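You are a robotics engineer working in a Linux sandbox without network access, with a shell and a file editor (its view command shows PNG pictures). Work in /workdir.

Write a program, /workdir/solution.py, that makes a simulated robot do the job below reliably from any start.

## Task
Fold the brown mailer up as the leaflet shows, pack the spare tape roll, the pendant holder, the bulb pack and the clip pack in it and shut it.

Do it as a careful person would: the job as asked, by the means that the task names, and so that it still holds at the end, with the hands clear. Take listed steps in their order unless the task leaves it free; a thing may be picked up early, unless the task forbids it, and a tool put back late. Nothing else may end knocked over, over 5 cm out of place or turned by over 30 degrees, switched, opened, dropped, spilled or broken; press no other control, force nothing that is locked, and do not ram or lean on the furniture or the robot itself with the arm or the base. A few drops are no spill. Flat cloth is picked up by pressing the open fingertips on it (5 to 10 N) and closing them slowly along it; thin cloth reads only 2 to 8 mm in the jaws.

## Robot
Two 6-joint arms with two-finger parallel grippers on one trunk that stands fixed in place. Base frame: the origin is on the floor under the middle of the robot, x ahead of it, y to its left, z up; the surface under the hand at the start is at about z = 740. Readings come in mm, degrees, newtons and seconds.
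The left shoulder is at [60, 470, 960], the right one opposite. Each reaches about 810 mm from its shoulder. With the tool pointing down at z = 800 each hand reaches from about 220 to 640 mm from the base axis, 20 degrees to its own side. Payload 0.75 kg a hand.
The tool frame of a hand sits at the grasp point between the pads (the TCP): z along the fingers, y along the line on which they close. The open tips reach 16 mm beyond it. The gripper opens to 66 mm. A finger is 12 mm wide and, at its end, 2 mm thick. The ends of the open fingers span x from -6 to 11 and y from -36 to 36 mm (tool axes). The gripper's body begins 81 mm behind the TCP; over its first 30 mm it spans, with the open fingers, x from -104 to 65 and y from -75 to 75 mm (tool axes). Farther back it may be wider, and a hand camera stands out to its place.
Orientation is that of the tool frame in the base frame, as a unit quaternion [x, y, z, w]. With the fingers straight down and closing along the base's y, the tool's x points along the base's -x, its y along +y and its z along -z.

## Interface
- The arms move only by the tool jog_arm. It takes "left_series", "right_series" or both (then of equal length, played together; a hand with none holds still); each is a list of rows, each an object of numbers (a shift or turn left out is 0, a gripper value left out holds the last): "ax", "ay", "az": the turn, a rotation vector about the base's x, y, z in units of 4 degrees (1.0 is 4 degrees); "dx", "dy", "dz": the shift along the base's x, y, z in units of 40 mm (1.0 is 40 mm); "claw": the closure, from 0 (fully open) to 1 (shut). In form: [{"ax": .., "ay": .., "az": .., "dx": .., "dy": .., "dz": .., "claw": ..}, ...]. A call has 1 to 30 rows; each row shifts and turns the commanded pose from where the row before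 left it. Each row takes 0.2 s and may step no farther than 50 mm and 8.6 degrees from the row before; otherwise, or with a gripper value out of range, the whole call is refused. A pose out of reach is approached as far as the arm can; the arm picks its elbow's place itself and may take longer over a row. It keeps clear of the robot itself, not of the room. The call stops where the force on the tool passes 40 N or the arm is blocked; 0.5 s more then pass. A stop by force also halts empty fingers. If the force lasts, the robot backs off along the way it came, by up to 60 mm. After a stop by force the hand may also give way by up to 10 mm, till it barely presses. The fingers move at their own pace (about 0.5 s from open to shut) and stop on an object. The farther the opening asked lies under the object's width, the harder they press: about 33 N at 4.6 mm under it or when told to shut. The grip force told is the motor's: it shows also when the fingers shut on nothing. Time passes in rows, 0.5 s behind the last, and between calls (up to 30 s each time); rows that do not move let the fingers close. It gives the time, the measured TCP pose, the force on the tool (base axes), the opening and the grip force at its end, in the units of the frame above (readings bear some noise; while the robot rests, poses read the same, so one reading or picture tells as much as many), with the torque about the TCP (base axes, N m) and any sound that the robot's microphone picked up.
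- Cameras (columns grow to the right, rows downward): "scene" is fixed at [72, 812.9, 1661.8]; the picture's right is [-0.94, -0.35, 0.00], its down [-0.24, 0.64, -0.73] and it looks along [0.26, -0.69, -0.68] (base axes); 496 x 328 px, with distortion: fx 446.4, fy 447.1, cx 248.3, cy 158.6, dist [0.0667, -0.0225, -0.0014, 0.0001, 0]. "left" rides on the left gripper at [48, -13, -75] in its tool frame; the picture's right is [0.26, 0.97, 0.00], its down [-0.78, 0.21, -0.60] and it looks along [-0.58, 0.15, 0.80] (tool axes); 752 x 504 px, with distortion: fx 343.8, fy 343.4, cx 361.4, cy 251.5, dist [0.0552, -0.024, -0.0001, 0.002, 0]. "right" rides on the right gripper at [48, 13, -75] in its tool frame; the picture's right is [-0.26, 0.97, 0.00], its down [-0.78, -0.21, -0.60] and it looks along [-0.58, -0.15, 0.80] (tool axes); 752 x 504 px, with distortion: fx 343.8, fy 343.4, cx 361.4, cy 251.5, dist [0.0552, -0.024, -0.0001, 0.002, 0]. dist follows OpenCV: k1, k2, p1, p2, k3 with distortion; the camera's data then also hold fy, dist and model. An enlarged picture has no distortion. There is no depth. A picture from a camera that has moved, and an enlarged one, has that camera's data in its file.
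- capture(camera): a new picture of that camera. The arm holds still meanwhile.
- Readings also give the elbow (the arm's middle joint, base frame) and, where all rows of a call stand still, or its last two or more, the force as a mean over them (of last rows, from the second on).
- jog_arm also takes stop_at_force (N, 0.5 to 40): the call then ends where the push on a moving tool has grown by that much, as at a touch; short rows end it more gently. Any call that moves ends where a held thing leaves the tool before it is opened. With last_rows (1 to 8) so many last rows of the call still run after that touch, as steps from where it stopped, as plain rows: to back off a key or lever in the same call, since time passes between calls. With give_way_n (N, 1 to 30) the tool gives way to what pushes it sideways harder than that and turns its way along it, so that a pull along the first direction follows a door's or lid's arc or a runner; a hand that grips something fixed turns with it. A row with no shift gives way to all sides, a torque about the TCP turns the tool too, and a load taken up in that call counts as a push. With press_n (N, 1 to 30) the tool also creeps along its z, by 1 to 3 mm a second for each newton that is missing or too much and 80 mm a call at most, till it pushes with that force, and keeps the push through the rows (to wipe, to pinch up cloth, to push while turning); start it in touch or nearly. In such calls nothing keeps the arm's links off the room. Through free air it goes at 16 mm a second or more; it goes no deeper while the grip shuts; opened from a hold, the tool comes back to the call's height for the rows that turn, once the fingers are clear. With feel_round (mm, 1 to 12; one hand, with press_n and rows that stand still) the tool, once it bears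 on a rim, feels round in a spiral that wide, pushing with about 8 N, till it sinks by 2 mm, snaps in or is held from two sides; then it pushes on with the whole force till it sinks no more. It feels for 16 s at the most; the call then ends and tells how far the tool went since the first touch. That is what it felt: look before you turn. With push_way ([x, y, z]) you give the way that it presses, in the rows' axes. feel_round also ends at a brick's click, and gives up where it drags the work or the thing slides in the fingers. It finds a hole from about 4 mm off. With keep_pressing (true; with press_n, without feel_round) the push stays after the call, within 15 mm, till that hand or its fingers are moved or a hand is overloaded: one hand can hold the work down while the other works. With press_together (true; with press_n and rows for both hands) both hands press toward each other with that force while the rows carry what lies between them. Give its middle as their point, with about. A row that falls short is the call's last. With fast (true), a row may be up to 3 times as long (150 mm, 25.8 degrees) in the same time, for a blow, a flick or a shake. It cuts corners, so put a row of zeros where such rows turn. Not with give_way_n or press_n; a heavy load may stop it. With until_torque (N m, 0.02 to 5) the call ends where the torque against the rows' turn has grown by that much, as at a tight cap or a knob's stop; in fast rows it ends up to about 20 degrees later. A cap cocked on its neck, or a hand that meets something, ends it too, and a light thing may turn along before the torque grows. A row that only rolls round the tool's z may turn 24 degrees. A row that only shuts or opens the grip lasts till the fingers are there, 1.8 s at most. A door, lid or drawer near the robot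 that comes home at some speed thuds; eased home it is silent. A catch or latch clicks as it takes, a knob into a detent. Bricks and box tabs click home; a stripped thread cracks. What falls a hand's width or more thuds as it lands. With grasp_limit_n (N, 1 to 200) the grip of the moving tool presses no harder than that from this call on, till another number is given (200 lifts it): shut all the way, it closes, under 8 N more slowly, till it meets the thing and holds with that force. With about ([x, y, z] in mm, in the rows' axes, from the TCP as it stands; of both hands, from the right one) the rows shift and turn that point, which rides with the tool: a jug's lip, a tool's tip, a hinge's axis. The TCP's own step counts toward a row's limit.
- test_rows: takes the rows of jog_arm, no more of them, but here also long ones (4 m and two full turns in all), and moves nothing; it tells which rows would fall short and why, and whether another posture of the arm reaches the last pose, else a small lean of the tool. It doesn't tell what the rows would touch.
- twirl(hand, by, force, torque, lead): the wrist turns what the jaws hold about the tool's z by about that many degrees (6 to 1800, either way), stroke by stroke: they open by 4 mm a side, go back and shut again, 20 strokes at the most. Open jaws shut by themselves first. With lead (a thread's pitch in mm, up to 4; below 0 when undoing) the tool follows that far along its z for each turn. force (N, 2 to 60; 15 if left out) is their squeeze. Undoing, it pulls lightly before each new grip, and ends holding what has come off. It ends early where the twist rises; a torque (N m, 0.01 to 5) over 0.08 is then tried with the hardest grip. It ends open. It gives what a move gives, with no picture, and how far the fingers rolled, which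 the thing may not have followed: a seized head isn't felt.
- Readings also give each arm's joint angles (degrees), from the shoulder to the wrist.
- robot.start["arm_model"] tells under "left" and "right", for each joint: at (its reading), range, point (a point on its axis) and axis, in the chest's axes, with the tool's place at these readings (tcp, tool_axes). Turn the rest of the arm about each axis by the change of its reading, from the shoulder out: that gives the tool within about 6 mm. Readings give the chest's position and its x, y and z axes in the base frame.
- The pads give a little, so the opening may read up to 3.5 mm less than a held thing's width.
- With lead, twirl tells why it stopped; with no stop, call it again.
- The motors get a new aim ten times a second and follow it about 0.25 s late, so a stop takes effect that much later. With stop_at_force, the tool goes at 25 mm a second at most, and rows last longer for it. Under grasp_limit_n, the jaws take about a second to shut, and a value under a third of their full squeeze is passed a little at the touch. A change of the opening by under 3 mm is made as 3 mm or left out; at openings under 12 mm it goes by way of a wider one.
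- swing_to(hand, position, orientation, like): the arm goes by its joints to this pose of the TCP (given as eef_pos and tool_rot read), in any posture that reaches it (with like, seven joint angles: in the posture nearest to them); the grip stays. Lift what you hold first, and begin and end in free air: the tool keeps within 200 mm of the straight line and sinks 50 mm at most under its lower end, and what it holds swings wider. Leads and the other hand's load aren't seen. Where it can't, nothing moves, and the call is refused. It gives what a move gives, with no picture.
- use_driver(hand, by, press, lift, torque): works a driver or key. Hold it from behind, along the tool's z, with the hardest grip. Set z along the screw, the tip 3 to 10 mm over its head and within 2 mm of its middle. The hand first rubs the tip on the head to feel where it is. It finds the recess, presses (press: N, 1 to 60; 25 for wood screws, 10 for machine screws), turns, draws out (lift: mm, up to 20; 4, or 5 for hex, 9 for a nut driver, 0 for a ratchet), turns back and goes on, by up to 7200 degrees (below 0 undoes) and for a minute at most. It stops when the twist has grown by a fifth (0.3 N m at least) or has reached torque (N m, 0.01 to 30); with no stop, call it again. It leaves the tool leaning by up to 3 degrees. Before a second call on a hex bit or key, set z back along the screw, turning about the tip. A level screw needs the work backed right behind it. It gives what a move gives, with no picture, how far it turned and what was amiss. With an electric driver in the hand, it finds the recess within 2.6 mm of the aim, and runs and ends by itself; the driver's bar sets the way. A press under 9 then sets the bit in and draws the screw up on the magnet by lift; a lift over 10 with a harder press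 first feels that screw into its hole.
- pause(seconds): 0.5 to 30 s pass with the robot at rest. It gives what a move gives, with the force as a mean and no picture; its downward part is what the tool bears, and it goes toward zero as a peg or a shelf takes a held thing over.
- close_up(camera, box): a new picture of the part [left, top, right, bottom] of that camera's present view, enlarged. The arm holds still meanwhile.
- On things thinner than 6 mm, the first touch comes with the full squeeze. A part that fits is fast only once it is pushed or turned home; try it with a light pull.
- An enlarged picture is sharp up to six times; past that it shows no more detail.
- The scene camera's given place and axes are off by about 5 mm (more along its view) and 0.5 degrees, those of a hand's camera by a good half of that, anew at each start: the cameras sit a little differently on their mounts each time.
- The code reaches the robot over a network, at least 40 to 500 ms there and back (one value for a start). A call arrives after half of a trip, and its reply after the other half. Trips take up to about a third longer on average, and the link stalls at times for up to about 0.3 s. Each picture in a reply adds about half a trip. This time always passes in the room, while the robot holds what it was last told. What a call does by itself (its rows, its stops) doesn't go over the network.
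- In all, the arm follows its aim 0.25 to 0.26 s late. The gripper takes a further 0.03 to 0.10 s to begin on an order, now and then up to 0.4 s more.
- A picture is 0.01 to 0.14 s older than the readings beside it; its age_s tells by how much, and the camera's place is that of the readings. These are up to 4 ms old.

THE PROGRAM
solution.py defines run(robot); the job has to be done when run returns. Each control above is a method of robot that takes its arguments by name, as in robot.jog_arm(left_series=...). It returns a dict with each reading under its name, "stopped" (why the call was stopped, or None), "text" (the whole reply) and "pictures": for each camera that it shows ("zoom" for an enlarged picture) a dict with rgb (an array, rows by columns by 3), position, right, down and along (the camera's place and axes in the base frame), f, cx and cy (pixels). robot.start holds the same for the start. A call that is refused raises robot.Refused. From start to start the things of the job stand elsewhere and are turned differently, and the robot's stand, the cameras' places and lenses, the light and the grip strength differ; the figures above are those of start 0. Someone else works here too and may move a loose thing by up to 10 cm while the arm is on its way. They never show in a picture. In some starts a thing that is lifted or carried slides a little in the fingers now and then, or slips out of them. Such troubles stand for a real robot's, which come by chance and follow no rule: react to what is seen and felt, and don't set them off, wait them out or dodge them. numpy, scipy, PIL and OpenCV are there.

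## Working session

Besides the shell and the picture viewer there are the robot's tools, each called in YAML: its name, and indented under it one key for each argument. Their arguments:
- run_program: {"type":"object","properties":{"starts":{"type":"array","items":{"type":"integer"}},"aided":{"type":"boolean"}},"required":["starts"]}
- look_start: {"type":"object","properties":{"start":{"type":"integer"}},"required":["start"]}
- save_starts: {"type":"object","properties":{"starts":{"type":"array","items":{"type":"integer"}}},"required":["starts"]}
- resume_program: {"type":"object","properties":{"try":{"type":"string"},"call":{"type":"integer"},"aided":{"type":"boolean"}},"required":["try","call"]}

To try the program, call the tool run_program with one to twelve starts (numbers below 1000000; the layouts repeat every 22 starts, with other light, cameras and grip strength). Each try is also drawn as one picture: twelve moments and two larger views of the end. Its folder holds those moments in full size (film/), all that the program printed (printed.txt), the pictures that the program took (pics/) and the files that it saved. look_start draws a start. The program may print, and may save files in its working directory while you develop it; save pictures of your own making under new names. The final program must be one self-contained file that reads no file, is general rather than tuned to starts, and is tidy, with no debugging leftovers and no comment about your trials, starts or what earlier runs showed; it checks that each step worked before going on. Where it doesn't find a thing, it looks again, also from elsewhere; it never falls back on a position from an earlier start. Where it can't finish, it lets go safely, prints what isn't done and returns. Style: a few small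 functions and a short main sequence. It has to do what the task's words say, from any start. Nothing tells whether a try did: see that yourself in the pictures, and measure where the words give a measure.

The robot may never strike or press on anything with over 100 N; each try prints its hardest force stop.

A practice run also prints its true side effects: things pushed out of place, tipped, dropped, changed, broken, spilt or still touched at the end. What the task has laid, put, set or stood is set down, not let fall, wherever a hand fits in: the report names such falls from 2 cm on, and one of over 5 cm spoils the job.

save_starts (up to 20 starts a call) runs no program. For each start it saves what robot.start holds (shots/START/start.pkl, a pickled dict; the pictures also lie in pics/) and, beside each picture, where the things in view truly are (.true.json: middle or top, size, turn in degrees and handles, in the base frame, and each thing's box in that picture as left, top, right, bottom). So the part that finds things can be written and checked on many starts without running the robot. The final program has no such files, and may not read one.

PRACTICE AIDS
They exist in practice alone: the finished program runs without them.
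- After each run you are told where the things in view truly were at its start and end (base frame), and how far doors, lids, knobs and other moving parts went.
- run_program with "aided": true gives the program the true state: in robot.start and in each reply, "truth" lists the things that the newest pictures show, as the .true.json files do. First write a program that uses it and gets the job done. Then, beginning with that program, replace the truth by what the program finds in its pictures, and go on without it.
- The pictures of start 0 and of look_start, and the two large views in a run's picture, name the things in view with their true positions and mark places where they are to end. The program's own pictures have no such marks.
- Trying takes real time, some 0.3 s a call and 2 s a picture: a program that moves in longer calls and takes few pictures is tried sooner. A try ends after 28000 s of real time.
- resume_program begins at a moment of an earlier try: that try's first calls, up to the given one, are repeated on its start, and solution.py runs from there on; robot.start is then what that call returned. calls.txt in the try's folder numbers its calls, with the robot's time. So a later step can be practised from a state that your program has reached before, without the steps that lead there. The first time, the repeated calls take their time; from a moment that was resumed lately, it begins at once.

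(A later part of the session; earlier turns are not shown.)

```bash
cd /workdir; cat dev/base.py dev/arm.py
```

```text
import re
from contextlib import suppress

import cv2
import numpy as np
from scipy.spatial.transform import Rotation as Rot
from scipy.optimize import least_squares
from scipy.ndimage import map_coordinates, gaussian_filter

X, Y, Z = np.eye(3)
TABLE = 740.0
TIP = np.array([2.9, 0, 16])                  # the middle of the fingertips in the tool frame
JOINTS = [0, 1, 3, 4, 5, 6]                   # the six joints that move, among the seven read
FRICTION = np.array([.18, 1.05, .5, .22, .3, .3])   # dead band of each joint, degrees
STIFFNESS = np.array([43, 265, 227, 10.4, 37, 10.4])  # of each joint, N m a radian


def unit(v):
    v = np.asarray(v, float)
    return v / np.linalg.norm(v)


def rotv(v):
    return Rot.from_rotvec(v).as_matrix()


def logr(R):
    return Rot.from_matrix(R).as_rotvec()


def rot(axis, deg):
    return cv2.Rodrigues(unit(axis) * np.radians(deg))[0]


def frame(z, x):
    z = unit(z)
    x = unit(np.asarray(x, float) - np.dot(x, z) * z)
    return np.column_stack([x, np.cross(z, x), z])


def aim(az, tilt, roll=0):
    """Tool pointing down, leaning by tilt towards azimuth az; at roll 0 its camera is underneath."""
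    return rot(Z, az) @ rot(Y, -tilt) @ np.diag([-1., 1, -1]) @ rot(Z, roll)


class Chain:
    """Kinematics of one arm; err holds joint offsets, a base shift and two link stretches."""

    def __init__(self, model, chest, err=np.zeros(11)):
        self.err, self.at = err, np.array(model['at'])[JOINTS] - err[:6]
        self.range = np.array(model['range'])[JOINTS]
        pts = np.vstack([np.array(model['point'])[JOINTS], model['tcp']]) + chest + err[6:9]
        pts[2:] += err[9] * unit(pts[2] - pts[1])
        pts[4:] += err[10] * unit(pts[4] - pts[2])
        self.points, self.tcp = pts[:6], pts[6]
        self.axes = np.array([unit(model['axis'][i]) for i in JOINTS])
        u, _, v = np.linalg.svd(np.array(model['tool_axes']).T)
        self.R = u @ v

    def fk(self, q):
        R, t, pts, axes = np.eye(3), np.zeros(3), [], []
        for p, a, Ri in zip(self.points, self.axes, rotv(self.axes * np.radians(q - self.at)[:, None])):
            pts.append(R @ p + t)
            axes.append(R @ a)
            t = t + R @ (p - Ri @ p)
            R = R @ Ri
        return R @ self.tcp + t, R @ self.R, np.array(pts), np.array(axes)

    def jac(self, q):
        p, R, pts, axes = self.fk(q)
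        return p, R, np.vstack([np.cross(axes, p - pts).T, axes.T])

    def ik(self, p, R, q, steps=40):
        W = np.r_[1, 1, 1, 200, 200, 200]
        for _ in range(steps):
            p0, R0, J = self.jac(q)
            e = np.r_[p - p0, logr(R @ R0.T)] * W
            if np.linalg.norm(e) < 0.03:
                break
            J = J * W[:, None]
            d = np.linalg.solve(J.T @ J + 25 * np.eye(6), J.T @ e)
            d *= min(1, 0.35 / np.abs(d).max())
            q = np.clip(q + np.degrees(d), self.range[:, 0] + 2, self.range[:, 1] - 2)
        return q, np.linalg.norm(e)

    def posture(self, p, R, flip=False):
        """Joint values for a pose, worked out afresh: elbow up, wrist bent down (or, with flip, over)."""
        pts, q = self.points, self.at.copy()
        wrist = p - R[:, 2] * np.linalg.norm(self.tcp - pts[4]) - pts[1]
        old = pts[4] - pts[1]
        q[0] += np.degrees(np.arctan2(wrist[1], wrist[0]) - np.arctan2(old[1], old[0])) * self.axes[0][2]
        a, b = np.linalg.norm(pts[2] - pts[1]), np.linalg.norm(pts[4] - pts[2])
        angles = []
        for w in (wrist, old):
            c = np.clip(np.linalg.norm(w), 60, a + b - 1)
            angles.append((np.arctan2(w[2], np.hypot(*w[:2])) + np.arccos((a * a + c * c - b * b) / (2 * a * c)),
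                           np.arccos((a * a + b * b - c * c) / (2 * a * b))))
        q[1:3] -= np.degrees(np.subtract(*angles))
        q[3:] = 0
        _, R0, _, axes = self.fk(q)
        B = frame(axes[3], np.cross(axes[4], axes[3]))
        w = Rot.from_matrix(B.T @ R @ R0.T @ B).as_euler('ZYZ', degrees=True)
        if flip:
            w = np.array([w[0] + 180, -w[1], w[2] + 180])
        q[3:] = (w * [1, 1, np.sign(axes[3] @ axes[5])] + 180) % 360 - 180
        return q

    def sag(self, q):
        """How far the weight of the arm pulls each joint off its command, degrees."""
        p, R, pts, axes = self.fk(q)
        masses = [(0.8, (pts[1] + pts[2]) / 2), (0.55, (pts[2] + pts[3]) / 2), (0.4, (pts[3] + pts[4]) / 2),
                  (0.1, pts[4]), (0.7, p - R[:, 2] * 115)]
        moment = [sum(m * 9.81e-3 * (c - pts[j]) for m, c in masses[max(j - 1, 0):]) for j in range(6)]
        load = np.sum(np.cross(moment, -Z) * axes, 1)
        return np.array([0, .18, .12, .6, .4, 0]) * load


class Failed(Exception):
    """A step that could not be done."""


class Arm:
    """One arm, moved in true (calibrated) coordinates; poses are those of the fingertips' middle."""

    def __init__(self, name, start):
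        self.name, self.side = name, 1 if name == 'left' else -1
        self.model, self.chest = start['arm_model'][name], np.array(start['chest position'])
        self.nominal = self.true = Chain(self.model, self.chest)
        self.mount = np.zeros(6)
        self.width = 66.0
        self.push, self.pusher = np.zeros(3), np.zeros(3)
        self.read(start)
        self.cmd, self.goal, self.lean = np.r_[self.q, 66], self.q.copy(), np.zeros(6)

    def read(self, reply):
        get = lambda key: np.array(reply[f'{self.name}_{key}'], float)
        self.read_p, self.read_R = get('eef_pos'), Rot.from_quat(get('tool_rot')).as_matrix()
        q = get('joint angles')[JOINTS]
        p, R, J = self.nominal.jac(q)
        J = J[:3] * np.radians(1)
        self.q = q + np.linalg.solve(J.T @ J + 9 * np.eye(6), J.T @ (self.read_p - p))
        self.opening, self.force = float(get('opening')), get('force')

    def halt(self):
        self.goal, self.cmd, self.push = self.q.copy(), np.r_[self.q - self.true.sag(self.q), self.width], np.zeros(3)

    def pose(self, q=None):
        p, R = self.true.fk(self.q if q is None else q)[:2]
        return p + R @ TIP, R

    def pressing(self):
        return self.push[2] < -8

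    def lag(self):
        """How far the fingertips are from where they should be."""
        return np.linalg.norm(self.pose()[0] - self.pose(self.goal)[0])

    def solve(self, p, R, q=None):
        q, miss = self.true.ik(p - R @ TIP, R, self.goal if q is None else q)
        if miss > 1.5:
            raise Failed(f'the {self.name} hand cannot reach {np.round(p)}')
        return q

    def line(self, poses, speed, turn):
        """Joints, force and opening for rows of 0.2 s along straight lines through poses (p, R[, force[, opening]])."""
        (p0, R0), rest, q = self.pose(self.goal), np.r_[self.push, self.width], self.goal
        out = [np.r_[q, rest]]
        for p, R, *more in poses:
            w, new = logr(R @ R0.T), np.r_[(*more, rest[len(np.r_[(*more, [])]):])]
            n = max(1, int(np.ceil(max(np.linalg.norm(p - p0) / speed, np.degrees(np.linalg.norm(w)) / turn) * 5)))
            for t in np.arange(1, n + 1) / n:
                q = self.solve(p0 + (p - p0) * t, rotv(w * t) @ R0, q)
                out.append(np.r_[q, rest + (new - rest) * t])
            p0, R0, rest = p, R, new
        return np.array(out)

    def commands(self, path, relax):
        """Commands that lead each joint by its friction, sag and load, and at last rest in the dead band."""
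        out = []
        for point in path:
            q, self.push, self.width = point[:6], point[6:9], point[9]
            step, self.goal = q - self.goal, q
            self.lean = np.where(np.abs(step) > 0.02, np.sign(step), self.lean)
            out.append(np.r_[q + FRICTION * self.lean - self.true.sag(q) + self.strain(q), self.width])
        if relax:
            out += [out[-1], out[-1] - np.r_[FRICTION * self.lean, 0]]
            self.lean = np.zeros(6)
        return out

    def strain(self, q):
        """How far the commands must lead for the fingertips to exert the force self.push."""
        p, R, J = self.true.jac(q)
        return np.degrees(J.T @ np.r_[self.push, np.cross(R @ (TIP + self.pusher), self.push)] / 1000 / STIFFNESS)

    def row(self, cmd):
        (p0, R0), (p1, R1) = self.nominal.fk(self.cmd[:6])[:2], self.nominal.fk(cmd[:6])[:2]
        values = np.r_[(p1 - p0) / 40, np.degrees(logr(R1 @ R0.T)) / 4, np.clip(1 - cmd[6] / 66, 0, 1)]
        self.cmd = cmd
        return dict(zip(('dx', 'dy', 'dz', 'ax', 'ay', 'az', 'claw'), map(float, values)))

    def step_size(self, a, b):
        (p0, R0), (p1, R1) = self.nominal.fk(a[:6])[:2], self.nominal.fk(b[:6])[:2]
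        return max(np.linalg.norm(p1 - p0) / 48, np.degrees(np.linalg.norm(logr(R1 @ R0.T))) / 8.3)


class Rig:
    """Both arms and the cameras."""
    clicks = 0

    def __init__(self, robot):
        self.robot = robot
        self.left, self.right = Arm('left', robot.start), Arm('right', robot.start)
        self.arms = (self.left, self.right)

    def call(self, tool, **args):
        reply = getattr(self.robot, tool)(**args)
        self.clicks += str(reply.get('heard')).count('click')
        if 'left_eef_pos' in reply:
            for arm in self.arms:
                arm.read(reply)
        return reply

    def swing(self, arm, p, R, flip=False):
        """A joint move through free air."""
        q = arm.solve(p, R, arm.nominal.posture(p - R @ TIP, R, flip))
        self.command(arm, q + FRICTION * np.sign(q - arm.q) - arm.true.sag(q))
        arm.goal, arm.lean, arm.push = q, np.zeros(6), np.zeros(3)

    def command(self, arm, joints):
        """Sets the arm's command outright."""
        p, R = arm.nominal.fk(joints)[:2]
        for _ in range(3):
            try:
                reply = self.call('swing_to', hand=arm.name, position=p.tolist(), like=np.insert(joints, 2, 0).tolist(),
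                                  orientation=Rot.from_matrix(R).as_quat().tolist())
            except self.robot.Refused as why:
                raise Failed(f'no way for the {arm.name} arm to {np.round(p)}: {why}')
            if 'left the tool' not in (reply['stopped'] or ''):
                break
        arm.cmd = np.r_[joints, arm.cmd[6]]
        if reply['stopped']:
            arm.halt()
            raise Failed(f'the {arm.name} arm was stopped: {reply["stopped"]}')

    def play(self, cmds, **options):
        """Sends joint commands, one list an arm, as rows. Card slipping from between the fingers is no reason to stop."""
        todo = [{arm: c[min(k, len(c) - 1)] for arm, c in cmds.items()} for k in range(max(map(len, cmds.values())))]
        while todo:
            rows, done = {arm: [] for arm in cmds}, []
            for k, aims in enumerate(todo):
                parts = int(max(arm.step_size(arm.cmd, c) for arm, c in aims.items()) * 1.05) + 1
                if len(done) + parts > 30:
                    break
                done += [k + 1] * parts
                for arm, c in aims.items():
                    rows[arm] += [arm.row(q) for q in np.linspace(arm.cmd, c, parts + 1)[1:]]
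            reply = self.call('jog_arm', **{arm.name + '_series': r for arm, r in rows.items()}, **options)
            why = reply['stopped'] or ('out of reach' if 'out of reach' in reply['text'] else '')
            if 'left the tool' in why:
                done = done[:int(re.search(r'row (\d+)', why)[1])]
                for arm, c in todo[done[-1] - 1].items():
                    self.command(arm, c[:6])
            elif why:
                for arm in cmds:
                    arm.halt()
                raise Failed(f'a move was stopped: {why}')
            todo = todo[done[-1]:]

    def move(self, paths, speed=120, turn=35, relax=True, **options):
        """Moves the fingertips along lists of poses, {arm: [(p, R), ...]}, the arms keeping in step."""
        lines = {arm: arm.line(poses, speed, turn) for arm, poses in paths.items()}
        n = max(len(q) for q in lines.values())
        for arm, q in lines.items():
            at = np.linspace(0, len(q) - 1, n)[1:]
            lines[arm] = np.column_stack([np.interp(at, np.arange(len(q)), c) for c in q.T])
        return self.play({arm: arm.commands(q, relax) for arm, q in lines.items()}, **options)

    def settle(self, *arms, tol=1.0, tries=4):
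        """Works off what friction has left of a move through free air."""
        lead = {(arm, way): 0.8 * FRICTION for arm in arms for way in (1, -1)}
        for _ in range(tries):
            cmds, ways = {}, {}
            for arm in arms:
                (p, R), (pg, Rg) = arm.pose(), arm.pose(arm.goal)
                if np.linalg.norm(p - pg) > 11:
                    raise Failed(f'the {arm.name} hand is held up')
                if np.linalg.norm(p - pg) > tol or np.linalg.norm(logr(R @ Rg.T)) > 0.012:
                    ways[arm] = np.sign(arm.goal - arm.q) * (np.abs(arm.goal - arm.q) > 0.05)
                    rest = arm.goal - arm.true.sag(arm.goal)
                    push = rest + ways[arm] * np.where(ways[arm] > 0, lead[arm, 1], lead[arm, -1])
                    cmds[arm] = [np.r_[c, arm.width] for c in (push, push, rest)]
            if not cmds:
                break
            self.play(cmds)
            for (arm, way), value in lead.items():
                value += 0.8 * way * (arm.goal - arm.q) * (ways.get(arm, 0) == way)
                np.minimum(value, 1.6 * FRICTION + .6, out=value)

    def grip(self, arms, opening, limit=200):
        for arm in arms:
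            arm.width = opening
        self.play({arm: [np.r_[arm.cmd[:6], opening]] for arm in arms}, grasp_limit_n=limit)

    def picture(self, camera):
        """A picture with its camera put where it truly is."""
        pic = dict(self.call('capture', camera=camera)['pictures'][camera])
        axes = np.column_stack([pic['right'], pic['down'], pic['along']])
        if camera == 'scene':
            pic['p'], pic['R'] = pic['position'], axes
        else:
            arm = getattr(self, camera)
            pic['q'], pic['on_tool'] = arm.q.copy(), (arm.read_R.T @ (pic['position'] - arm.read_p), arm.read_R.T @ axes)
            pic['p'], pic['R'] = hand_camera(arm.true, arm.mount, pic)
        return pic


def hand_camera(chain, mount, pic):
    p, R = chain.fk(pic['q'])[:2]
    return p + R @ (pic['on_tool'][0] + mount[:3]), R @ rotv(mount[3:] / 300) @ pic['on_tool'][1]


def project(pic, P, pose=None):
    p, R = pose or (pic['p'], pic['R'])
    c = (np.asarray(P, float) - p) @ R
    z = np.maximum(c[..., 2], 1e-3)
    x, y = np.clip(c[..., 0] / z, -1.6, 1.6), np.clip(c[..., 1] / z, -1.6, 1.6)
    k = pic.get('dist')
    if k is not None:
        r2 = x * x + y * y
        g = 1 + k[0] * r2 + k[1] * r2 * r2
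        x, y = x * g + 2 * k[2] * x * y + k[3] * (r2 + 2 * x * x), y * g + k[2] * (r2 + 2 * y * y) + 2 * k[3] * x * y
    return np.stack([pic['f'] * x + pic['cx'], pic.get('fy', pic['f']) * y + pic['cy']], -1)
```

```bash
cd /workdir; cat dev/steps.py
```

```text
def moment(length, angle):
    """About how hard a crease of that length resists at that angle, N mm."""
    return 0.017 * length * min(angle, 0.425 * angle + 7.5)


def finger(p, R, opening, way):
    """The hand's pose that puts at p the fingertip that lies towards way."""
    return p - R[:, 1] * np.sign(R[:, 1] @ way) * opening / 2, R


def touching(p, R):
    """The pose in which the lowest corner of the fingertips is at p's height."""
    return p + Z * (5.4 * abs(R[2, 0]) + 1.5 * abs(R[2, 1])), R


def lift(rig, *arms, to=130):
    """Takes the hands straight up."""
    poses = {arm: arm.pose(arm.goal) for arm in arms}
    rig.move({arm: [(p + Z, R, 0 * Z), (np.r_[p[:2], TABLE + to], R)] for arm, (p, R) in poses.items()})


def park(rig, *arms):
    for arm in arms:
        rig.swing(arm, np.array([330, 430. * arm.side, 1000]), aim(0, 0))


def let_go(rig, arm):
    arm.pusher = np.zeros(3)
    if arm.pressing():
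        return lift(rig, arm, to=arm.pose()[0][2] - TABLE + 15)
    arm.halt()
    rig.command(arm, arm.cmd[:6])
    if arm.opening > 1:
        rig.grip([arm], min(arm.opening + 14, 66))


def back_off(rig, arm):
    p, R = arm.pose(arm.goal)
    if p[2] < TABLE + 200:
        rig.move({arm: [(p - 25 * R[:, 2] + 4 * Z, R), (p - 70 * R[:, 2] + 25 * Z, R)]})


def watch(rig, arm, further=0):
    """A picture of the work place from this hand's side."""
    rig.grip([arm], 66, 200)
    rig.swing(arm, np.array([320, (170. + 25 * further) * arm.side, 990 + 25 * further]), aim(-72 * arm.side, 18))
    return prepare(rig.picture(arm.name))


def press(rig, poses, force, sideways=0):
    """Sets fingertips down from just above, {arm: (p, R)}, and presses with them."""
    rig.move({arm: [(p + 7 * Z, R)] for arm, (p, R) in poses.items()})
    rig.settle(*poses, tol=0.7)
    rig.move({arm: [(p - Z, R), (p - Z, R), (p - 2 * Z, R, sideways - force * Z)] for arm, (p, R) in poses.items()}, speed=40, relax=False)


def drag(rig, box, goal):
    """Slides the mailer to a pose with a fingertip on either side."""
    u = {arm: np.clip(305 - box.at(0, 120 * arm.side, 0)[0], -20, 50) for arm in rig.arms}
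    spot = lambda m, arm, z=1: touching(m.at(u[arm], 120 * arm.side, z), aim(-90 * arm.side, 25, -90 * arm.side))
    rig.grip(rig.arms, 0)
    for arm in rig.arms:
        rig.swing(arm, *spot(box, arm, 90))
    press(rig, {arm: spot(box, arm, 3) for arm in rig.arms}, 9)
    way = [Mailer(box.pose + (goal - box.pose) * t) for t in np.linspace(0, 1, 7)[1:]]
    rig.move({arm: [spot(m, arm) for m in way] for arm in rig.arms}, speed=50, relax=False)
    box.pose = np.array(goal, float)
    for _ in range(2):
        lag = {arm: (spot(box, arm)[0] - arm.pose()[0]) * [1, 1, 0] for arm in rig.arms}
        rig.move({arm: [(arm.pose(arm.goal)[0] + lag[arm].clip(-12, 12), spot(box, arm)[1])] for arm in rig.arms},
                 speed=20, relax=False)
    rig.move({arm: [spot(box, arm)] for arm in rig.arms})
    lift(rig, *rig.arms, to=90)


def pin(rig, box, arm, u, v, az, tilt, roll, force=14, opening=56):
    """Holds the base down with both fingertips."""
    p, R = touching(*box.hand(arm, u, v, 3, az, tilt, roll))
    rig.grip([arm], opening)
    rig.swing(arm, p + box.way(-25, 50 * arm.side, 110), R)
    rig.move({arm: [(p + box.way(-10, 0, 70), R)]})
    press(rig, {arm: (p, R)}, force)


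def unpin(rig, box, arm, up=70):
    p, R = arm.pose(arm.goal)
    rig.move({arm: [(p + Z, R, 0 * Z), (p + box.way(-up / 7, 0, up), R), (p + box.way(-20, 170 * arm.side, up + 30), R)]})


def pinch_up(rig, box, arm, u, v, az, turn):
    """Lifts a side flap: one fingertip holds the card down, the other bears on the cut edge, and the hand turns."""
    way = rot(Z, box.pose[2]) @ Y * arm.side
    leaning = lambda angle: rot(np.cross(way, Z), angle) @ box.hand(arm, 0, 0, 0, az, 0)[1]
    p, R = finger(box.at(u, (v + 5.5 - 66) * arm.side, 3), leaning(-2.5), 66, -way)
    holder = -Y * np.sign(R[:, 1] @ way)
    rig.grip([arm], 66)
    rig.swing(arm, p + 100 * Z, R)
    arm.pusher = holder * 25
    press(rig, {arm: (p, R)}, 12)
    rig.grip([arm], 52, 7)
    (p, R), arm.pusher = arm.pose(), holder * 30
    pivot = np.r_[(p + R @ holder * arm.opening / 2)[:2], TABLE + 1]
    pose = lambda angle: finger(pivot, leaning(angle), 60, -way)
    rig.move({arm: [pose(a) for a in np.r_[np.linspace(-2.5, -1, 6), np.linspace(0, turn, 8)]]}, relax=False)
    p, R = pose(turn)
    arm.pusher, arm.width = np.zeros(3), 66
    rig.move({arm: [(p + 6 * Z, R, 0 * Z), (p - 12 * R[:, 2] + 20 * Z, leaning(turn * .8)), (p + 80 * Z, leaning(0))]},
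             grasp_limit_n=200)


def scoop_wall(rig, box, arm, wall, r=37):
    """Slides a finger in under a lifted ear, raises the wall with it and grips the ear."""
    s, w = arm.side, 1 if wall == 'back' else -1

    def pose(v, angle, h, opening=30, pull=0):
        R = box.hand(arm, 0, 0, 0, -90, 56 - angle / 10, w * angle - 90)[1]
        inward = box.frames(**{wall: angle})[wall][0][:, 2]
        force = inward * moment(190, angle) / r + rot(Z, box.pose[2]) @ Y * s * pull
        return *finger(box.on(wall, w * (56.5 + r), v * s, h, **{wall: angle}), R, opening, -inward), force, opening

    rig.grip([arm], 30)
    p, R, *_ = pose(151, 0, 2)
    rig.swing(arm, p + 70 * Z, R, flip=(w > 0) == (s > 0))
    for height in (3, 0):
        rig.move({arm: [(p + height * Z, R)]})
        rig.settle(arm, tol=.7)
    rig.move({arm: [pose(130, 0, 2), pose(100, 0, 3), pose(80, 3, 1)] + [pose(80, a, 0) for a in np.linspace(8, 65, 7)]},
             speed=40, relax=False)
    rig.move({arm: [pose(84, 65, -1.5, 13), pose(100, 65, -1.5, 13, 1), pose(100, 65, -1.5, 0)]}, relax=False)
    if arm.opening < 1:
        raise Failed(f'the ear of the {wall} wall is not in the grip')
    return pose(100, 65, 0)[1]


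def turn_wall(rig, box, arm, other, wall, R, top=146, r=37):
    """Turns a wall far past upright by its gripped ear, so that it springs back to stand."""
    s, w = arm.side, 1 if wall == 'back' else -1
    ear = wall[0] + 'ear' + 'RL'[s > 0]
    back = box.frames(**{wall: 65})[wall][0].T @ -R[:, 2]
    first = np.degrees(np.arctan2(back[2], abs(back[1])))
    hold = box.frames(**{wall: 65, ear: first})[ear][0].T @ R

    def pose(angle, load=1):
        bent = np.interp(angle, [65, 100, 146], [first, -4, -32])
        turn, shift = box.frames(**{wall: angle, ear: bent})[ear]
        return turn @ [w * (56.5 + r), 98 * s, 0] + shift, turn @ hold, -Z * np.interp(angle, [100, 140], [2, 5 * load])

    rig.move({arm: [pose(72)]}, relax=False)
    unpin(rig, box, other, 20)
    pin(rig, box, other, 0, 178, -90, 30, 0)
    rig.move({arm: [pose(a) for a in np.linspace(80, top, 10)]}, speed=60, relax=False)
    rig.move({arm: [pose(a, .3) for a in np.linspace(top - 6, 82, 8)]}, speed=60, relax=False)
    p, R, _ = pose(82)
    rig.move({arm: [(p, R, 0 * Z, 40), (p, R), (p - 60 * R[:, 2], R), (p - 60 * R[:, 2] + 50 * Z, R)]})
    box.angles[wall], box.angles[ear] = 75, -8


def crease_wall(rig, box, arm, other, wall):
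    """Presses a raised wall over till it nearly lies on the base, so that it springs back to upright."""
    w, first = 1 if wall == 'back' else -1, box.angles[wall]

    def pose(angle, load=1, gap=4):
        turn, shift = box.frames(**{wall: angle})[wall]
        R = box.hand(arm, 0, 0, 0, *((-130, np.interp(angle, [105, 160], [52, 18]), 30) if w > 0 else (0, 12, 180)))[1]
        force = np.interp(angle, [first, 140, 150, 162], [0, 5, 8, 16]) * load
        box.angles[wall] = angle  # dev
        return turn @ [w * (56.5 + 45), 60 * arm.side, -gap] + shift, R, turn[:, 2] * force

    rig.grip([arm], 0)
    p, R, _ = pose(first, 0, 22)
    away = box.at(100 * w, 175 * arm.side, 70), R
    rig.swing(arm, away[0] + 50 * Z, R)
    rig.move({arm: [away, (p, R)]})
    for a in np.r_[np.linspace(first, 145, 7), 150, 156, 162, 166]:
        rig.move({arm: [pose(a)]}, speed=60, relax=False)
    rig.call('pause', seconds=15)
    for a in np.linspace(160, 95, 7):
        rig.move({arm: [pose(a, .3)]}, speed=60, relax=False)
    rig.move({arm: [pose(90, 0, 30), away]})
    box.angles.update({wall: 94, wall[0] + 'earL': -45, wall[0] + 'earR': -45})
    unpin(rig, box, other, 30)


def fold_ear(rig, box, arm, wall, top=145):
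    """Pushes an ear round till it nearly meets its wall, so that it springs back to square."""
    s, w = arm.side, 1 if wall == 'back' else -1
    ear = wall[0] + 'ear' + 'RL'[s > 0]

    def pose(angle, reach=40, load=1, gap=6):
        turn, shift = box.frames(**{ear: angle})[ear]
        az = np.interp(angle, [40, 145], [-90, -70]) if w > 0 else np.interp(angle, [0, 50], [-102, -84])
        lean = -12 if w > 0 else np.interp(angle, [60, 140], [0, 12])
        R = rot(box.way(0, 1), lean) @ box.hand(arm, 0, 0, 0, az, 47, -90)[1]
        box.angles[ear] = angle  # dev
        return turn @ [w * 73, (90 + reach) * s, -gap] + shift, R, turn[:, 2] * moment(53, max(angle, 0)) / 40 * load

    rig.grip([arm], 0)
    p, R, _ = pose(0, 32, gap=55)
    rig.swing(arm, p + box.way(0, 45 * s, 50), R)
    rig.move({arm: [(p, R), pose(0, 32, gap=35)]})
    for a in np.linspace(0, top, 12):
        rig.move({arm: [pose(a)]}, speed=70, relax=False)
    rig.move({arm: [pose(a, load=k) for a, k in ((125, .6), (100, .3), (75, 0), (50, 0))] + [pose(35, 75, 0)]})
    box.angles[ear] = 77
    lift(rig, arm, to=60)


def stand_wall(rig, box, arm, wall):
    """Sets a wall upright by pressing its folded ear down on the base."""
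    w = 1 if wall == 'back' else -1
    pose = lambda u, v, z: box.hand(arm, w * u, v, z, -66 if w > 0 else -84, 52, -90)
    rig.grip([arm], 0)
    rig.swing(arm, *pose(30, 130, 95))
    rig.move({arm: [pose(30, 80, 72)]})
    rig.move({arm: [pose(30, 80, 57), (*pose(22, 80, 47), -4 * Z), pose(22, 80, 47), pose(22, 80, 47)]}, speed=20, relax=False)
    rig.move({arm: [(*pose(22, 80, 70), 0 * Z), pose(22, 130, 95)]})


def side_pose(box, arm, outer, total, reach, gap, tilt, opening, lower=False):
    """The pose in which the inner (or lower) fingertip is on the back of the inner wall, the side being bent so."""
    n, out = 'RL'[arm.side > 0], rot(Z, box.pose[2]) @ Y * arm.side
    bent = {'outer' + n: outer, 'top' + n: total / 2, 'inner' + n: total / 2}
    turn, shift = box.frames(**bent)['inner' + n]
    R = rot(out * arm.side, -np.interp(tilt, [20, 52], [24, 0])) @ box.hand(arm, 0, 0, 0, -90, tilt, -90)[1]
    p = turn @ [-4, (158.4 + reach) * arm.side, -gap] + shift
    if opening is None:
        opening = (96 - abs(box.local(p)[1])) / np.cos(np.radians(tilt))
    box.angles.update(bent)  # dev
    return *finger(p, R, opening, out if lower else -out), turn[:, 2] * np.interp(outer + total, [20, 120, 200, 240], [0, 1.2, 1.8, 0]), opening


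def scoop_side(rig, box, arm, low=0):
    """Slides a finger in under the lifted inner wall and bends the side up, so that it stays off the table."""
    pose = lambda outer, total, reach=38, gap=1.5: side_pose(box, arm, outer, total, reach, gap, 56 - outer / 3, 36, True)
    rig.grip([arm], 36)
    p, R, *_ = pose(0, 0, 66, low - .5)
    rig.swing(arm, p + 70 * Z, R)
    for height in (3, 0):
        rig.move({arm: [(p + height * Z, R)]})
        rig.settle(arm, tol=.7)
    rig.move({arm: [pose(0, 0, 52, low - .5), pose(0, 0, 40, -2.5), pose(4, 12)] + [pose(a, 12 + a * .6) for a in np.linspace(12, 65, 6)]}, speed=50, relax=False)
    rig.move({arm: [pose(45, 35), pose(25, 25), pose(15, 20, 50, 8), pose(15, 20, 85, 8)]})
    lift(rig, arm, to=110)
    box.angles.update({panel + 'RL'[arm.side > 0]: angle for panel, angle in (('outer', 28), ('top', 8), ('inner', 14))})


def roll_side(rig, box, arm):
    """Stands the outer wall up, rolls the inner wall over the ears and squeezes the two till the tabs click."""
    pose = lambda outer, total, tilt, opening=None, gap=1.5, reach=35: side_pose(box, arm, outer, total, reach, gap, tilt, opening)
    rig.grip([arm], 10)
    p, R, *_ = pose(20, 18, 52, 10, 20, 85)
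    rig.swing(arm, p + 60 * Z, R)
    rig.move({arm: [(p, R)]})
    rig.move({arm: [pose(20, 18, 52, 10, 20, 72), pose(20, 18, 52, 10, 16), pose(32, 28, 52, 10, 4), pose(50, 40, 50, 30),
                    pose(70, 52, 48, 50), pose(86, 62, 45, 56)]}, speed=60, relax=False)
    rig.move({arm: [pose(90, total, tilt) for total, tilt in ((75, 36), (90, 28), (105, 20), (120, 14), (135, 9))]}, speed=40, relax=False)
    p, R, *_ = pose(90, 160, 0, reach=43)
    rig.move({arm: [pose(90, 148, 4, reach=38), (p, R, -3 * Z, 26), (p, R), (p, R)]}, speed=40, relax=False)


def latch_side(rig, box, arm):
    """Squeezes the double wall and strokes it downwards till both tabs have clicked into their slots."""
    pose = lambda reach: side_pose(box, arm, 90, 180, reach, 1.5, 0, 9)[:2]
    heard = rig.clicks
    for squeeze in (14, 17, 20, 20):
        rig.move({arm: [(*pose(33), 0 * Z, 20)]}, speed=40)
        rig.grip([arm], 0, squeeze)
        rig.call('pause', seconds=2)
        rig.move({arm: [(*pose(35), -16 * Z), (*pose(48), -16 * Z)]}, speed=4, relax=False)
        rig.move({arm: [(*pose(48), 0 * Z)] * 2}, relax=False)
        rig.grip([arm], 20)
        if rig.clicks > heard + 1:
            break
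    rig.grip([arm], 30, 200)
    lift(rig, arm, to=100)
    box.angles.update({panel + 'RL'[arm.side > 0]: 89 for panel in ('outer', 'top', 'inner', 'bear', 'fear')})
    if rig.clicks == heard:
        raise Failed('the tabs did not click')


def press_side(rig, box, arm):
    """Presses the top of a double wall down."""
    rig.grip([arm], 0)
    p, R = touching(box.at(-4, 87.5 * arm.side, 62), side_pose(box, arm, 90, 180, 0, 0, 0, 9)[1])
    rig.swing(arm, p + 60 * Z, R)
    press(rig, {arm: (p, R)}, 20, box.way(0, -arm.side))
    rig.call('pause', seconds=3)
    lift(rig, arm, to=100)


def hold_side(rig, box, arm, lean=24, goal=None):
    """Grips a finished side wall and, given a goal, slides the mailer there."""
    pose = lambda: (box.at(-4, 89.9 * arm.side, 36), rot(rot(Z, box.pose[2]) @ Y, -lean) @ box.hand(arm, 0, 0, 0, -90, 0, -90)[1])
    p, R = pose()
    rig.grip([arm], 30, 200)
    rig.swing(arm, p - 95 * R[:, 2], R)
    rig.move({arm: [(p - 45 * R[:, 2], R)]})
    rig.settle(arm)
    rig.move({arm: [(p, R)]})
    rig.grip([arm], 0, 20)
    if goal is not None:
        box.pose = goal * 1.0
        rig.move({arm: [pose()]}, speed=50, turn=20)
        rig.settle(arm)


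def leave_side(rig, arm):
    rig.grip([arm], 30, 200)
    p, R = arm.pose(arm.goal)
    rig.move({arm: [(p - 85 * R[:, 2], R)]})
    park(rig, arm)
```

```bash
cd /workdir; cat dev/lid.py dev/main.py
```

```text
def clamp_pose(box, arm, u, v):
    return box.hand(arm, u, v, 104, -90, 53)


def fold_wing(rig, box, arm, r=38):
    """Pushes a wing round with one finger, the other being behind the lid, and squeezes it flat on the lid."""
    wing = 'wing' + 'RL'[arm.side > 0]
    back = box.local(box.on('lid', 167, 0, 0))[0]

    def pose(angle, gap=1.5):
        turn, shift = box.frames(**{wing: angle})[wing]
        u, v, _ = box.local(turn @ [177, (82.1 + r) * arm.side, -gap] + shift)
        opening = max(back + np.interp(angle, [100, 150], [8, 2]) - u, 8)
        box.angles[wing] = angle  # dev
        force = turn[:, 2] * moment(101, angle) / r * np.interp(angle, [120, 150], [1, 0])
        return *clamp_pose(box, arm, u + opening / 2, abs(v)), force, opening

    rig.grip([arm], 8, 200)
    p, R, *_ = pose(0, 26)
    rig.swing(arm, p - 60 * R[:, 2], R)
    rig.move({arm: [(p, R), pose(0, 12), pose(15, 5)] + [pose(a) for a in np.linspace(30, 90, 5)]}, speed=60, relax=False)
    rig.move({arm: [pose(a) for a in np.linspace(105, 150, 4)]}, speed=50, relax=False)
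    rig.move({arm: [(*clamp_pose(box, arm, back - 2, 50), 0 * Z, 0)]}, speed=30)
    rig.call('pause', seconds=1)
    p, R = clamp_pose(box, arm, back - 22, 54)
    rig.move({arm: [(p, R, 0 * Z, 66), (p, R), (p - 110 * R[:, 2], R)]})
    box.angles[wing] = 96


def fold_tuck(rig, box, arm, top=118, r=36):
    """Grips the tuck flap by its faces and turns it over its crease."""
    hold = box.frames(back=90, lid=0, tuck=0)['tuck'][0].T @ box.hand(arm, 0, 0, 0, -90, 60, 180)[1]

    def pose(angle, load=0):
        turn, shift = box.frames(tuck=angle)['tuck']
        p = turn @ [224.2 + r, 52 * arm.side, 0] + shift
        box.angles['tuck'] = angle  # dev
        return p, turn @ hold, unit(box.on('lid', 114.5, 52 * arm.side, 0) - p) * load

    first = box.angles['tuck']
    p, R, _ = pose(first)
    rig.grip([arm], 44, 200)
    rig.swing(arm, p - 70 * R[:, 2], R)
    rig.move({arm: [(p, R)]})
    rig.settle(arm)
    rig.grip([arm], 0)
    rig.move({arm: [pose(a, min(a / 20, 2.5)) for a in np.linspace(first, top, 10)]}, speed=60, relax=False)
    rig.move({arm: [pose(a) for a in np.linspace(top - 10, 60, 5)]}, speed=60)
    rig.grip([arm], 30)
    p, R, _ = pose(60)
    rig.move({arm: [(p - 70 * R[:, 2], R)]})
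    box.angles['tuck'] = 59


def pin_side(rig, box, arm):
    """Holds the mailer down by the top of a side wall."""
    p, R = touching(*box.hand(arm, 0, 90.5, 61, -90, 45, -90))
    rig.grip([arm], 0, 200)
    rig.swing(arm, p - 70 * R[:, 2], R)
    press(rig, {arm: (p, R)}, 14, rot(Z, box.pose[2]) @ Y * -3 * arm.side)


def shut_lid(rig, box, arm, v=50):
    """Draws the lid down by its tuck flap, bends the flap in between both fingers and pushes the lid home."""
    first, rest = box.angles['lid'], box.angles['tuck']
    ahead = rot(Z, box.pose[2]) @ X
    hand = lambda tilt, lean=22: rot(np.cross(Z, ahead), -tilt) @ box.hand(arm, 0, 0, 0, -90, lean)[1]

    def pose(lid, tuck, reach=33, opening=None, gap=3.5):
        box.angles.update(lid=lid, tuck=tuck)  # dev
        front, rear = box.on('tuck', 224.2 + reach, v, -gap, lid=lid, tuck=tuck), box.on('lid', 196, v, -3.5, lid=lid)
        span = rear - front
        tilt = max(np.degrees(np.arctan2(span[2], span @ ahead)), 0)
        opening = opening or np.linalg.norm(span)
        force = box.frames(lid=lid)['lid'][0][:, 2] * moment(166, max(lid, 0)) / 90
        return *finger(front, hand(tilt, np.interp(lid, [5, 45], [42, 22])), opening, -ahead), force, opening

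    rig.grip([arm], 20, 200)
    p, R, *_ = pose(first, rest, 8, 20, 14)
    rig.swing(arm, p + 40 * Z, R)
    rig.move({arm: [(p, R)]})
    rig.settle(arm)
    rig.move({arm: [pose(lid, rest + 2, 10, 20) for lid in np.linspace(first, 49, 6)]}, speed=50, relax=False)
    on_lid = lambda lid, tilt, opening, force: (*finger(box.on('lid', 196, v, -3.5, lid=lid), hand(tilt), opening, ahead), -force * Z, opening)
    for poses in ([pose(50, rest + 8)], [pose(52, 85), pose(54, 100), pose(56, 116)], [pose(63, 116), pose(71, 111)],
                  [on_lid(72, 20, 50, 2), on_lid(74, 0, 56, 2)], [on_lid(82, 0, 56, 3)], [on_lid(92, 0, 56, 6)]):
        rig.move({arm: poses}, speed=30, relax=False)
        if arm.lag() > 25:
            raise Failed('the lid is caught')
    box.angles.update(lid=90, tuck=90)
    lift(rig, arm, to=130)


# where the mailer is to lie for each part of the job (x, y, turn), and how far off it may be
FLAT_PLACE = np.array([344, 12, 1]), [11, 14, 4]
FRONT_PLACE = np.array([386, 0, -1]), [11, 18, 5]
SIDE_PLACE = np.array([388, 0, 0]), [18, 22, 7]
TRAY_PLACE = np.array([379, -2, 2]), [8, 12, 3.5]


def retreat(rig):
    """Lets go of everything and takes both hands clear; one that holds the mailer down goes last."""
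    for arm in sorted(rig.arms, key=Arm.pressing):
        for step in (let_go, back_off, park):
            with suppress(Failed):
                step(rig, arm)


def observe(rig, box, *arms, **ranges):
    """Updates the model from the hands' cameras; if they show too little of it, the fixed camera helps."""
    arms = arms or rig.arms
    for look in range(3):
        if look:
            find_pose(box, [prepare(rig.picture('scene'))])
        pics = [watch(rig, arm, look) for arm in arms]
        park(rig, *arms)
        if track(box, pics, **ranges) > 100 * len(pics):
            return
    raise Failed('the mailer cannot be made out')


def until(rig, box, what, done, step, tries=3, **ranges):
    """Does a step, and again if need be, till the pictures show its result."""
    for _ in range(tries):
        if done():
            return
        try:
            step()
        except Failed as why:
            print(f'{what}: {why}')
            retreat(rig)
        observe(rig, box, **ranges)
    if not done():
        raise Failed(what)


def handle(rig, places, name, step):
    """Does something with an item; after a mishap the item is looked for anew."""
    for _ in range(4):
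        try:
            return step()
        except Failed as why:
            print(why)
            retreat(rig)
            locate(rig, places, [name])
    raise Failed(f'moving the {name}')


def find_mailer(rig):
    """Finds the flat blank and calibrates both arms on it."""
    park(rig, *rig.arms)
    for _ in range(4):
        box = find_blank(rig.picture('scene'))
        for arm in rig.arms:
            box = box or find_blank(watch(rig, arm))
        if box and all(calibrate(rig, arm, box) for arm in rig.arms):
            shift = np.mean([arm.true.err[6:8] for arm in rig.arms], 0)
            box.pose[:2] -= shift
            for arm in rig.arms:
                arm.true = Chain(arm.model, arm.chest, arm.true.err - np.r_[np.zeros(6), shift, 0, 0, 0])
            check = box.moved(0)
            observe(rig, check)
            if np.linalg.norm(check.pose - box.pose) < 4:
                return box
    raise Failed('finding the flat mailer')


def clear_table(rig):
    """Moves the items out of the way; gives their places."""
    places = {}
    locate(rig, places, SLOTS)
    for s in (1, -1):
        names = sorted((name for name in places if places[name][1] * s > 0), key=lambda name: places[name][0])
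        for k, name in sorted(enumerate(names), key=lambda entry: -abs(places[entry[1]][1])):
            handle(rig, places, name, lambda: put_aside(rig, places, name, 370 + 115 * k))
    park(rig, *rig.arms)
    return places


def centre(rig, box, goal, within):
    """Slides the mailer to where the arms reach it well."""
    def slide():
        if side_done(box, rig.left):
            hold_side(rig, box, rig.left, 38, goal)
            leave_side(rig, rig.left)
        else:
            drag(rig, box, goal)

    until(rig, box, 'sliding the mailer into place', lambda: (np.abs(box.pose - goal) < within).all(), slide, tries=8)


def lift_flap(rig, box, arm, flap, u, v, az, turn):
    """Leaves the edge of a side flap standing off the table, so that a finger can get under it."""
    flap += 'RL'[arm.side > 0]
    until(rig, box, 'lifting a flap', lambda: box.on(flap, u, v * arm.side, 0)[2] > TABLE + 5.5,
          lambda: pinch_up(rig, box, arm, u, v, az, turn), tries=4, **{flap: (0, 36)})


def fold_wall(rig, box, wall, place):
    """Folds the back or the front wall up."""
    arm, other = rig.arms
    ranges = {wall: (0, 111), wall[0] + 'earL': (-60, 45), wall[0] + 'earR': (-60, 15)}

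    def turn():
        centre(rig, box, *place)
        lift_flap(rig, box, arm, wall[0] + 'ear', 80 if wall == 'back' else -80, 142.3, 0, 25)
        pin(rig, box, other, *((-5, 20, -85, 35, 0) if wall == 'back' else (0, 35, 0, 10, 180)))
        turn_wall(rig, box, arm, other, wall, scoop_wall(rig, box, arm, wall))
        observe(rig, box, arm, **ranges)
        if box.angles[wall] < 50:
            raise Failed('it has not risen')

    def fold():
        if box.angles[wall] < 50:
            turn()
        else:
            pin(rig, box, other, 0, 178, -90, 30, 0)
        crease_wall(rig, box, arm, other, wall)

    until(rig, box, f'folding the {wall} wall', lambda: box.angles[wall] > 84, fold, tries=4, **ranges)


def fold_ears(rig, box, arm, other):
    """Folds in the two ears of one side."""
    ears = {wall: wall[0] + 'ear' + 'RL'[arm.side > 0] for wall in ('back', 'front')}
    left = lambda: [wall for wall, ear in ears.items() if box.angles[ear] < 66]

    def fold():
        centre(rig, box, *SIDE_PLACE)
        pin(rig, box, other, -5, 25, 0, 12, 180)
        for wall in left():
            fold_ear(rig, box, arm, wall, 156 if wall == 'back' else 152)
        park(rig, arm)
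        unpin(rig, box, other)

    until(rig, box, f'folding the {arm.name} ears', lambda: not left(), fold,
          back=(66, 105), front=(66, 105), **dict.fromkeys(ears.values(), (-60, 105)))


def square_walls(rig, box):
    """Sets upright whichever of the two walls leans outwards."""
    arm, other = rig.arms
    leaning = lambda: [wall for wall in ('back', 'front') if box.angles[wall] < 88]

    def square():
        pin(rig, box, other, -5, 25, 0, 12, 180)
        for wall in leaning():
            stand_wall(rig, box, arm, wall)
        park(rig, arm)
        unpin(rig, box, other)

    with suppress(Failed):
        until(rig, box, 'squaring the walls', lambda: not leaning(), square, tries=2, back=(66, 105), front=(66, 105))


def side_done(box, arm):
    outer, top, inner = (box.angles[panel + 'RL'[arm.side > 0]] for panel in ('outer', 'top', 'inner'))
    return outer > 82 and outer + top + inner > 250


def fold_side(rig, box, arm, other):
    """Raises a side wall, rolls its inner wall over the ears and latches it."""
    n = 'RL'[arm.side > 0]
    ranges = {'outer' + n: (0, 96), 'top' + n: (0, 96), 'inner' + n: (0, 99)}

    def fold():
        flat = box.angles['outer' + n] < 12
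        if flat:
            centre(rig, box, *SIDE_PLACE)
            lift_flap(rig, box, arm, 'inner', -8, 215.4, 180, 36)
        if side_done(box, other):
            hold_side(rig, box, other)
        else:
            pin(rig, box, other, -1, 25, -62, 29, -140, 14, 0)
        if flat:
            scoop_side(rig, box, arm)
            observe(rig, box, arm, **ranges)
            if box.angles['outer' + n] < 12:
                raise Failed('it has not risen')
        roll_side(rig, box, arm)
        latch_side(rig, box, arm)
        if side_done(box, other):
            leave_side(rig, other)
        else:
            unpin(rig, box, other)
        park(rig, other)

    until(rig, box, f'folding the {arm.name} side', lambda: side_done(box, arm), fold, tries=4,
          back=(66, 99), front=(66, 99), **ranges)
    box.angles.update({'top' + n: 80, 'inner' + n: 99})
    with suppress(Failed):
        until(rig, box, 'pressing the side down', lambda: box.angles['top' + n] > 90, lambda: press_side(rig, box, arm),
              **{'top' + n: (75, 99), 'inner' + n: (81, 105)})


def fold_tray(rig, box):
    left, right = rig.arms
    observe(rig, box)
    centre(rig, box, *FLAT_PLACE)
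    for arm in rig.arms:
        lift_flap(rig, box, arm, 'inner', -8, 215.4, 180, 36)
    fold_wall(rig, box, 'back', FLAT_PLACE)
    fold_wall(rig, box, 'front', FRONT_PLACE)
    fold_ears(rig, box, left, right)
    fold_ears(rig, box, right, left)
    square_walls(rig, box)
    fold_side(rig, box, left, right)
    fold_side(rig, box, right, left)


def pack(rig, box, places):
    centre(rig, box, *TRAY_PLACE)

    def step(name):
        if places[name][0] < 355 or abs(places[name][1]) < 400:
            put_aside(rig, places, name, 370)
        pack_item(rig, box, places, name)

    for name in [name for name in SLOTS if name in places]:
        handle(rig, places, name, lambda: step(name))
        park(rig, *rig.arms)
        observe(rig, box)


def shut(rig, box):
    """Folds the tuck flap and the wings, and shuts the lid."""
    left, right = rig.arms

    def crease(arm, other, flap, least, fold):
        def step():
            centre(rig, box, *TRAY_PLACE)
            hold_side(rig, box, other, 38)
            fold(rig, box, arm)
            leave_side(rig, other)

        until(rig, box, 'folding a flap of the lid', lambda: box.angles[flap] > least, step, lid=(-15, 45), **{flap: (0, 120)})

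    def close():
        centre(rig, box, *TRAY_PLACE)
        pin_side(rig, box, left)
        shut_lid(rig, box, right)
        park(rig, right)
        unpin(rig, box, left, 20)

    crease(right, left, 'tuck', 45, fold_tuck)
    crease(right, left, 'wingR', 90, fold_wing)
    crease(left, right, 'wingL', 90, fold_wing)
    until(rig, box, 'shutting the lid', lambda: box.angles['lid'] > 86, close, tries=4, lid=(-15, 93), tuck=(30, 120))


def run(robot):
    rig = Rig(robot)
    try:
        box = find_mailer(rig)
        places = clear_table(rig)
        fold_tray(rig, box)
        pack(rig, box, places)
        shut(rig, box)
        print('The mailer is folded, packed and shut.')
    except Failed as why:
        print(f'Not done: {why}.')
        retreat(rig)
```

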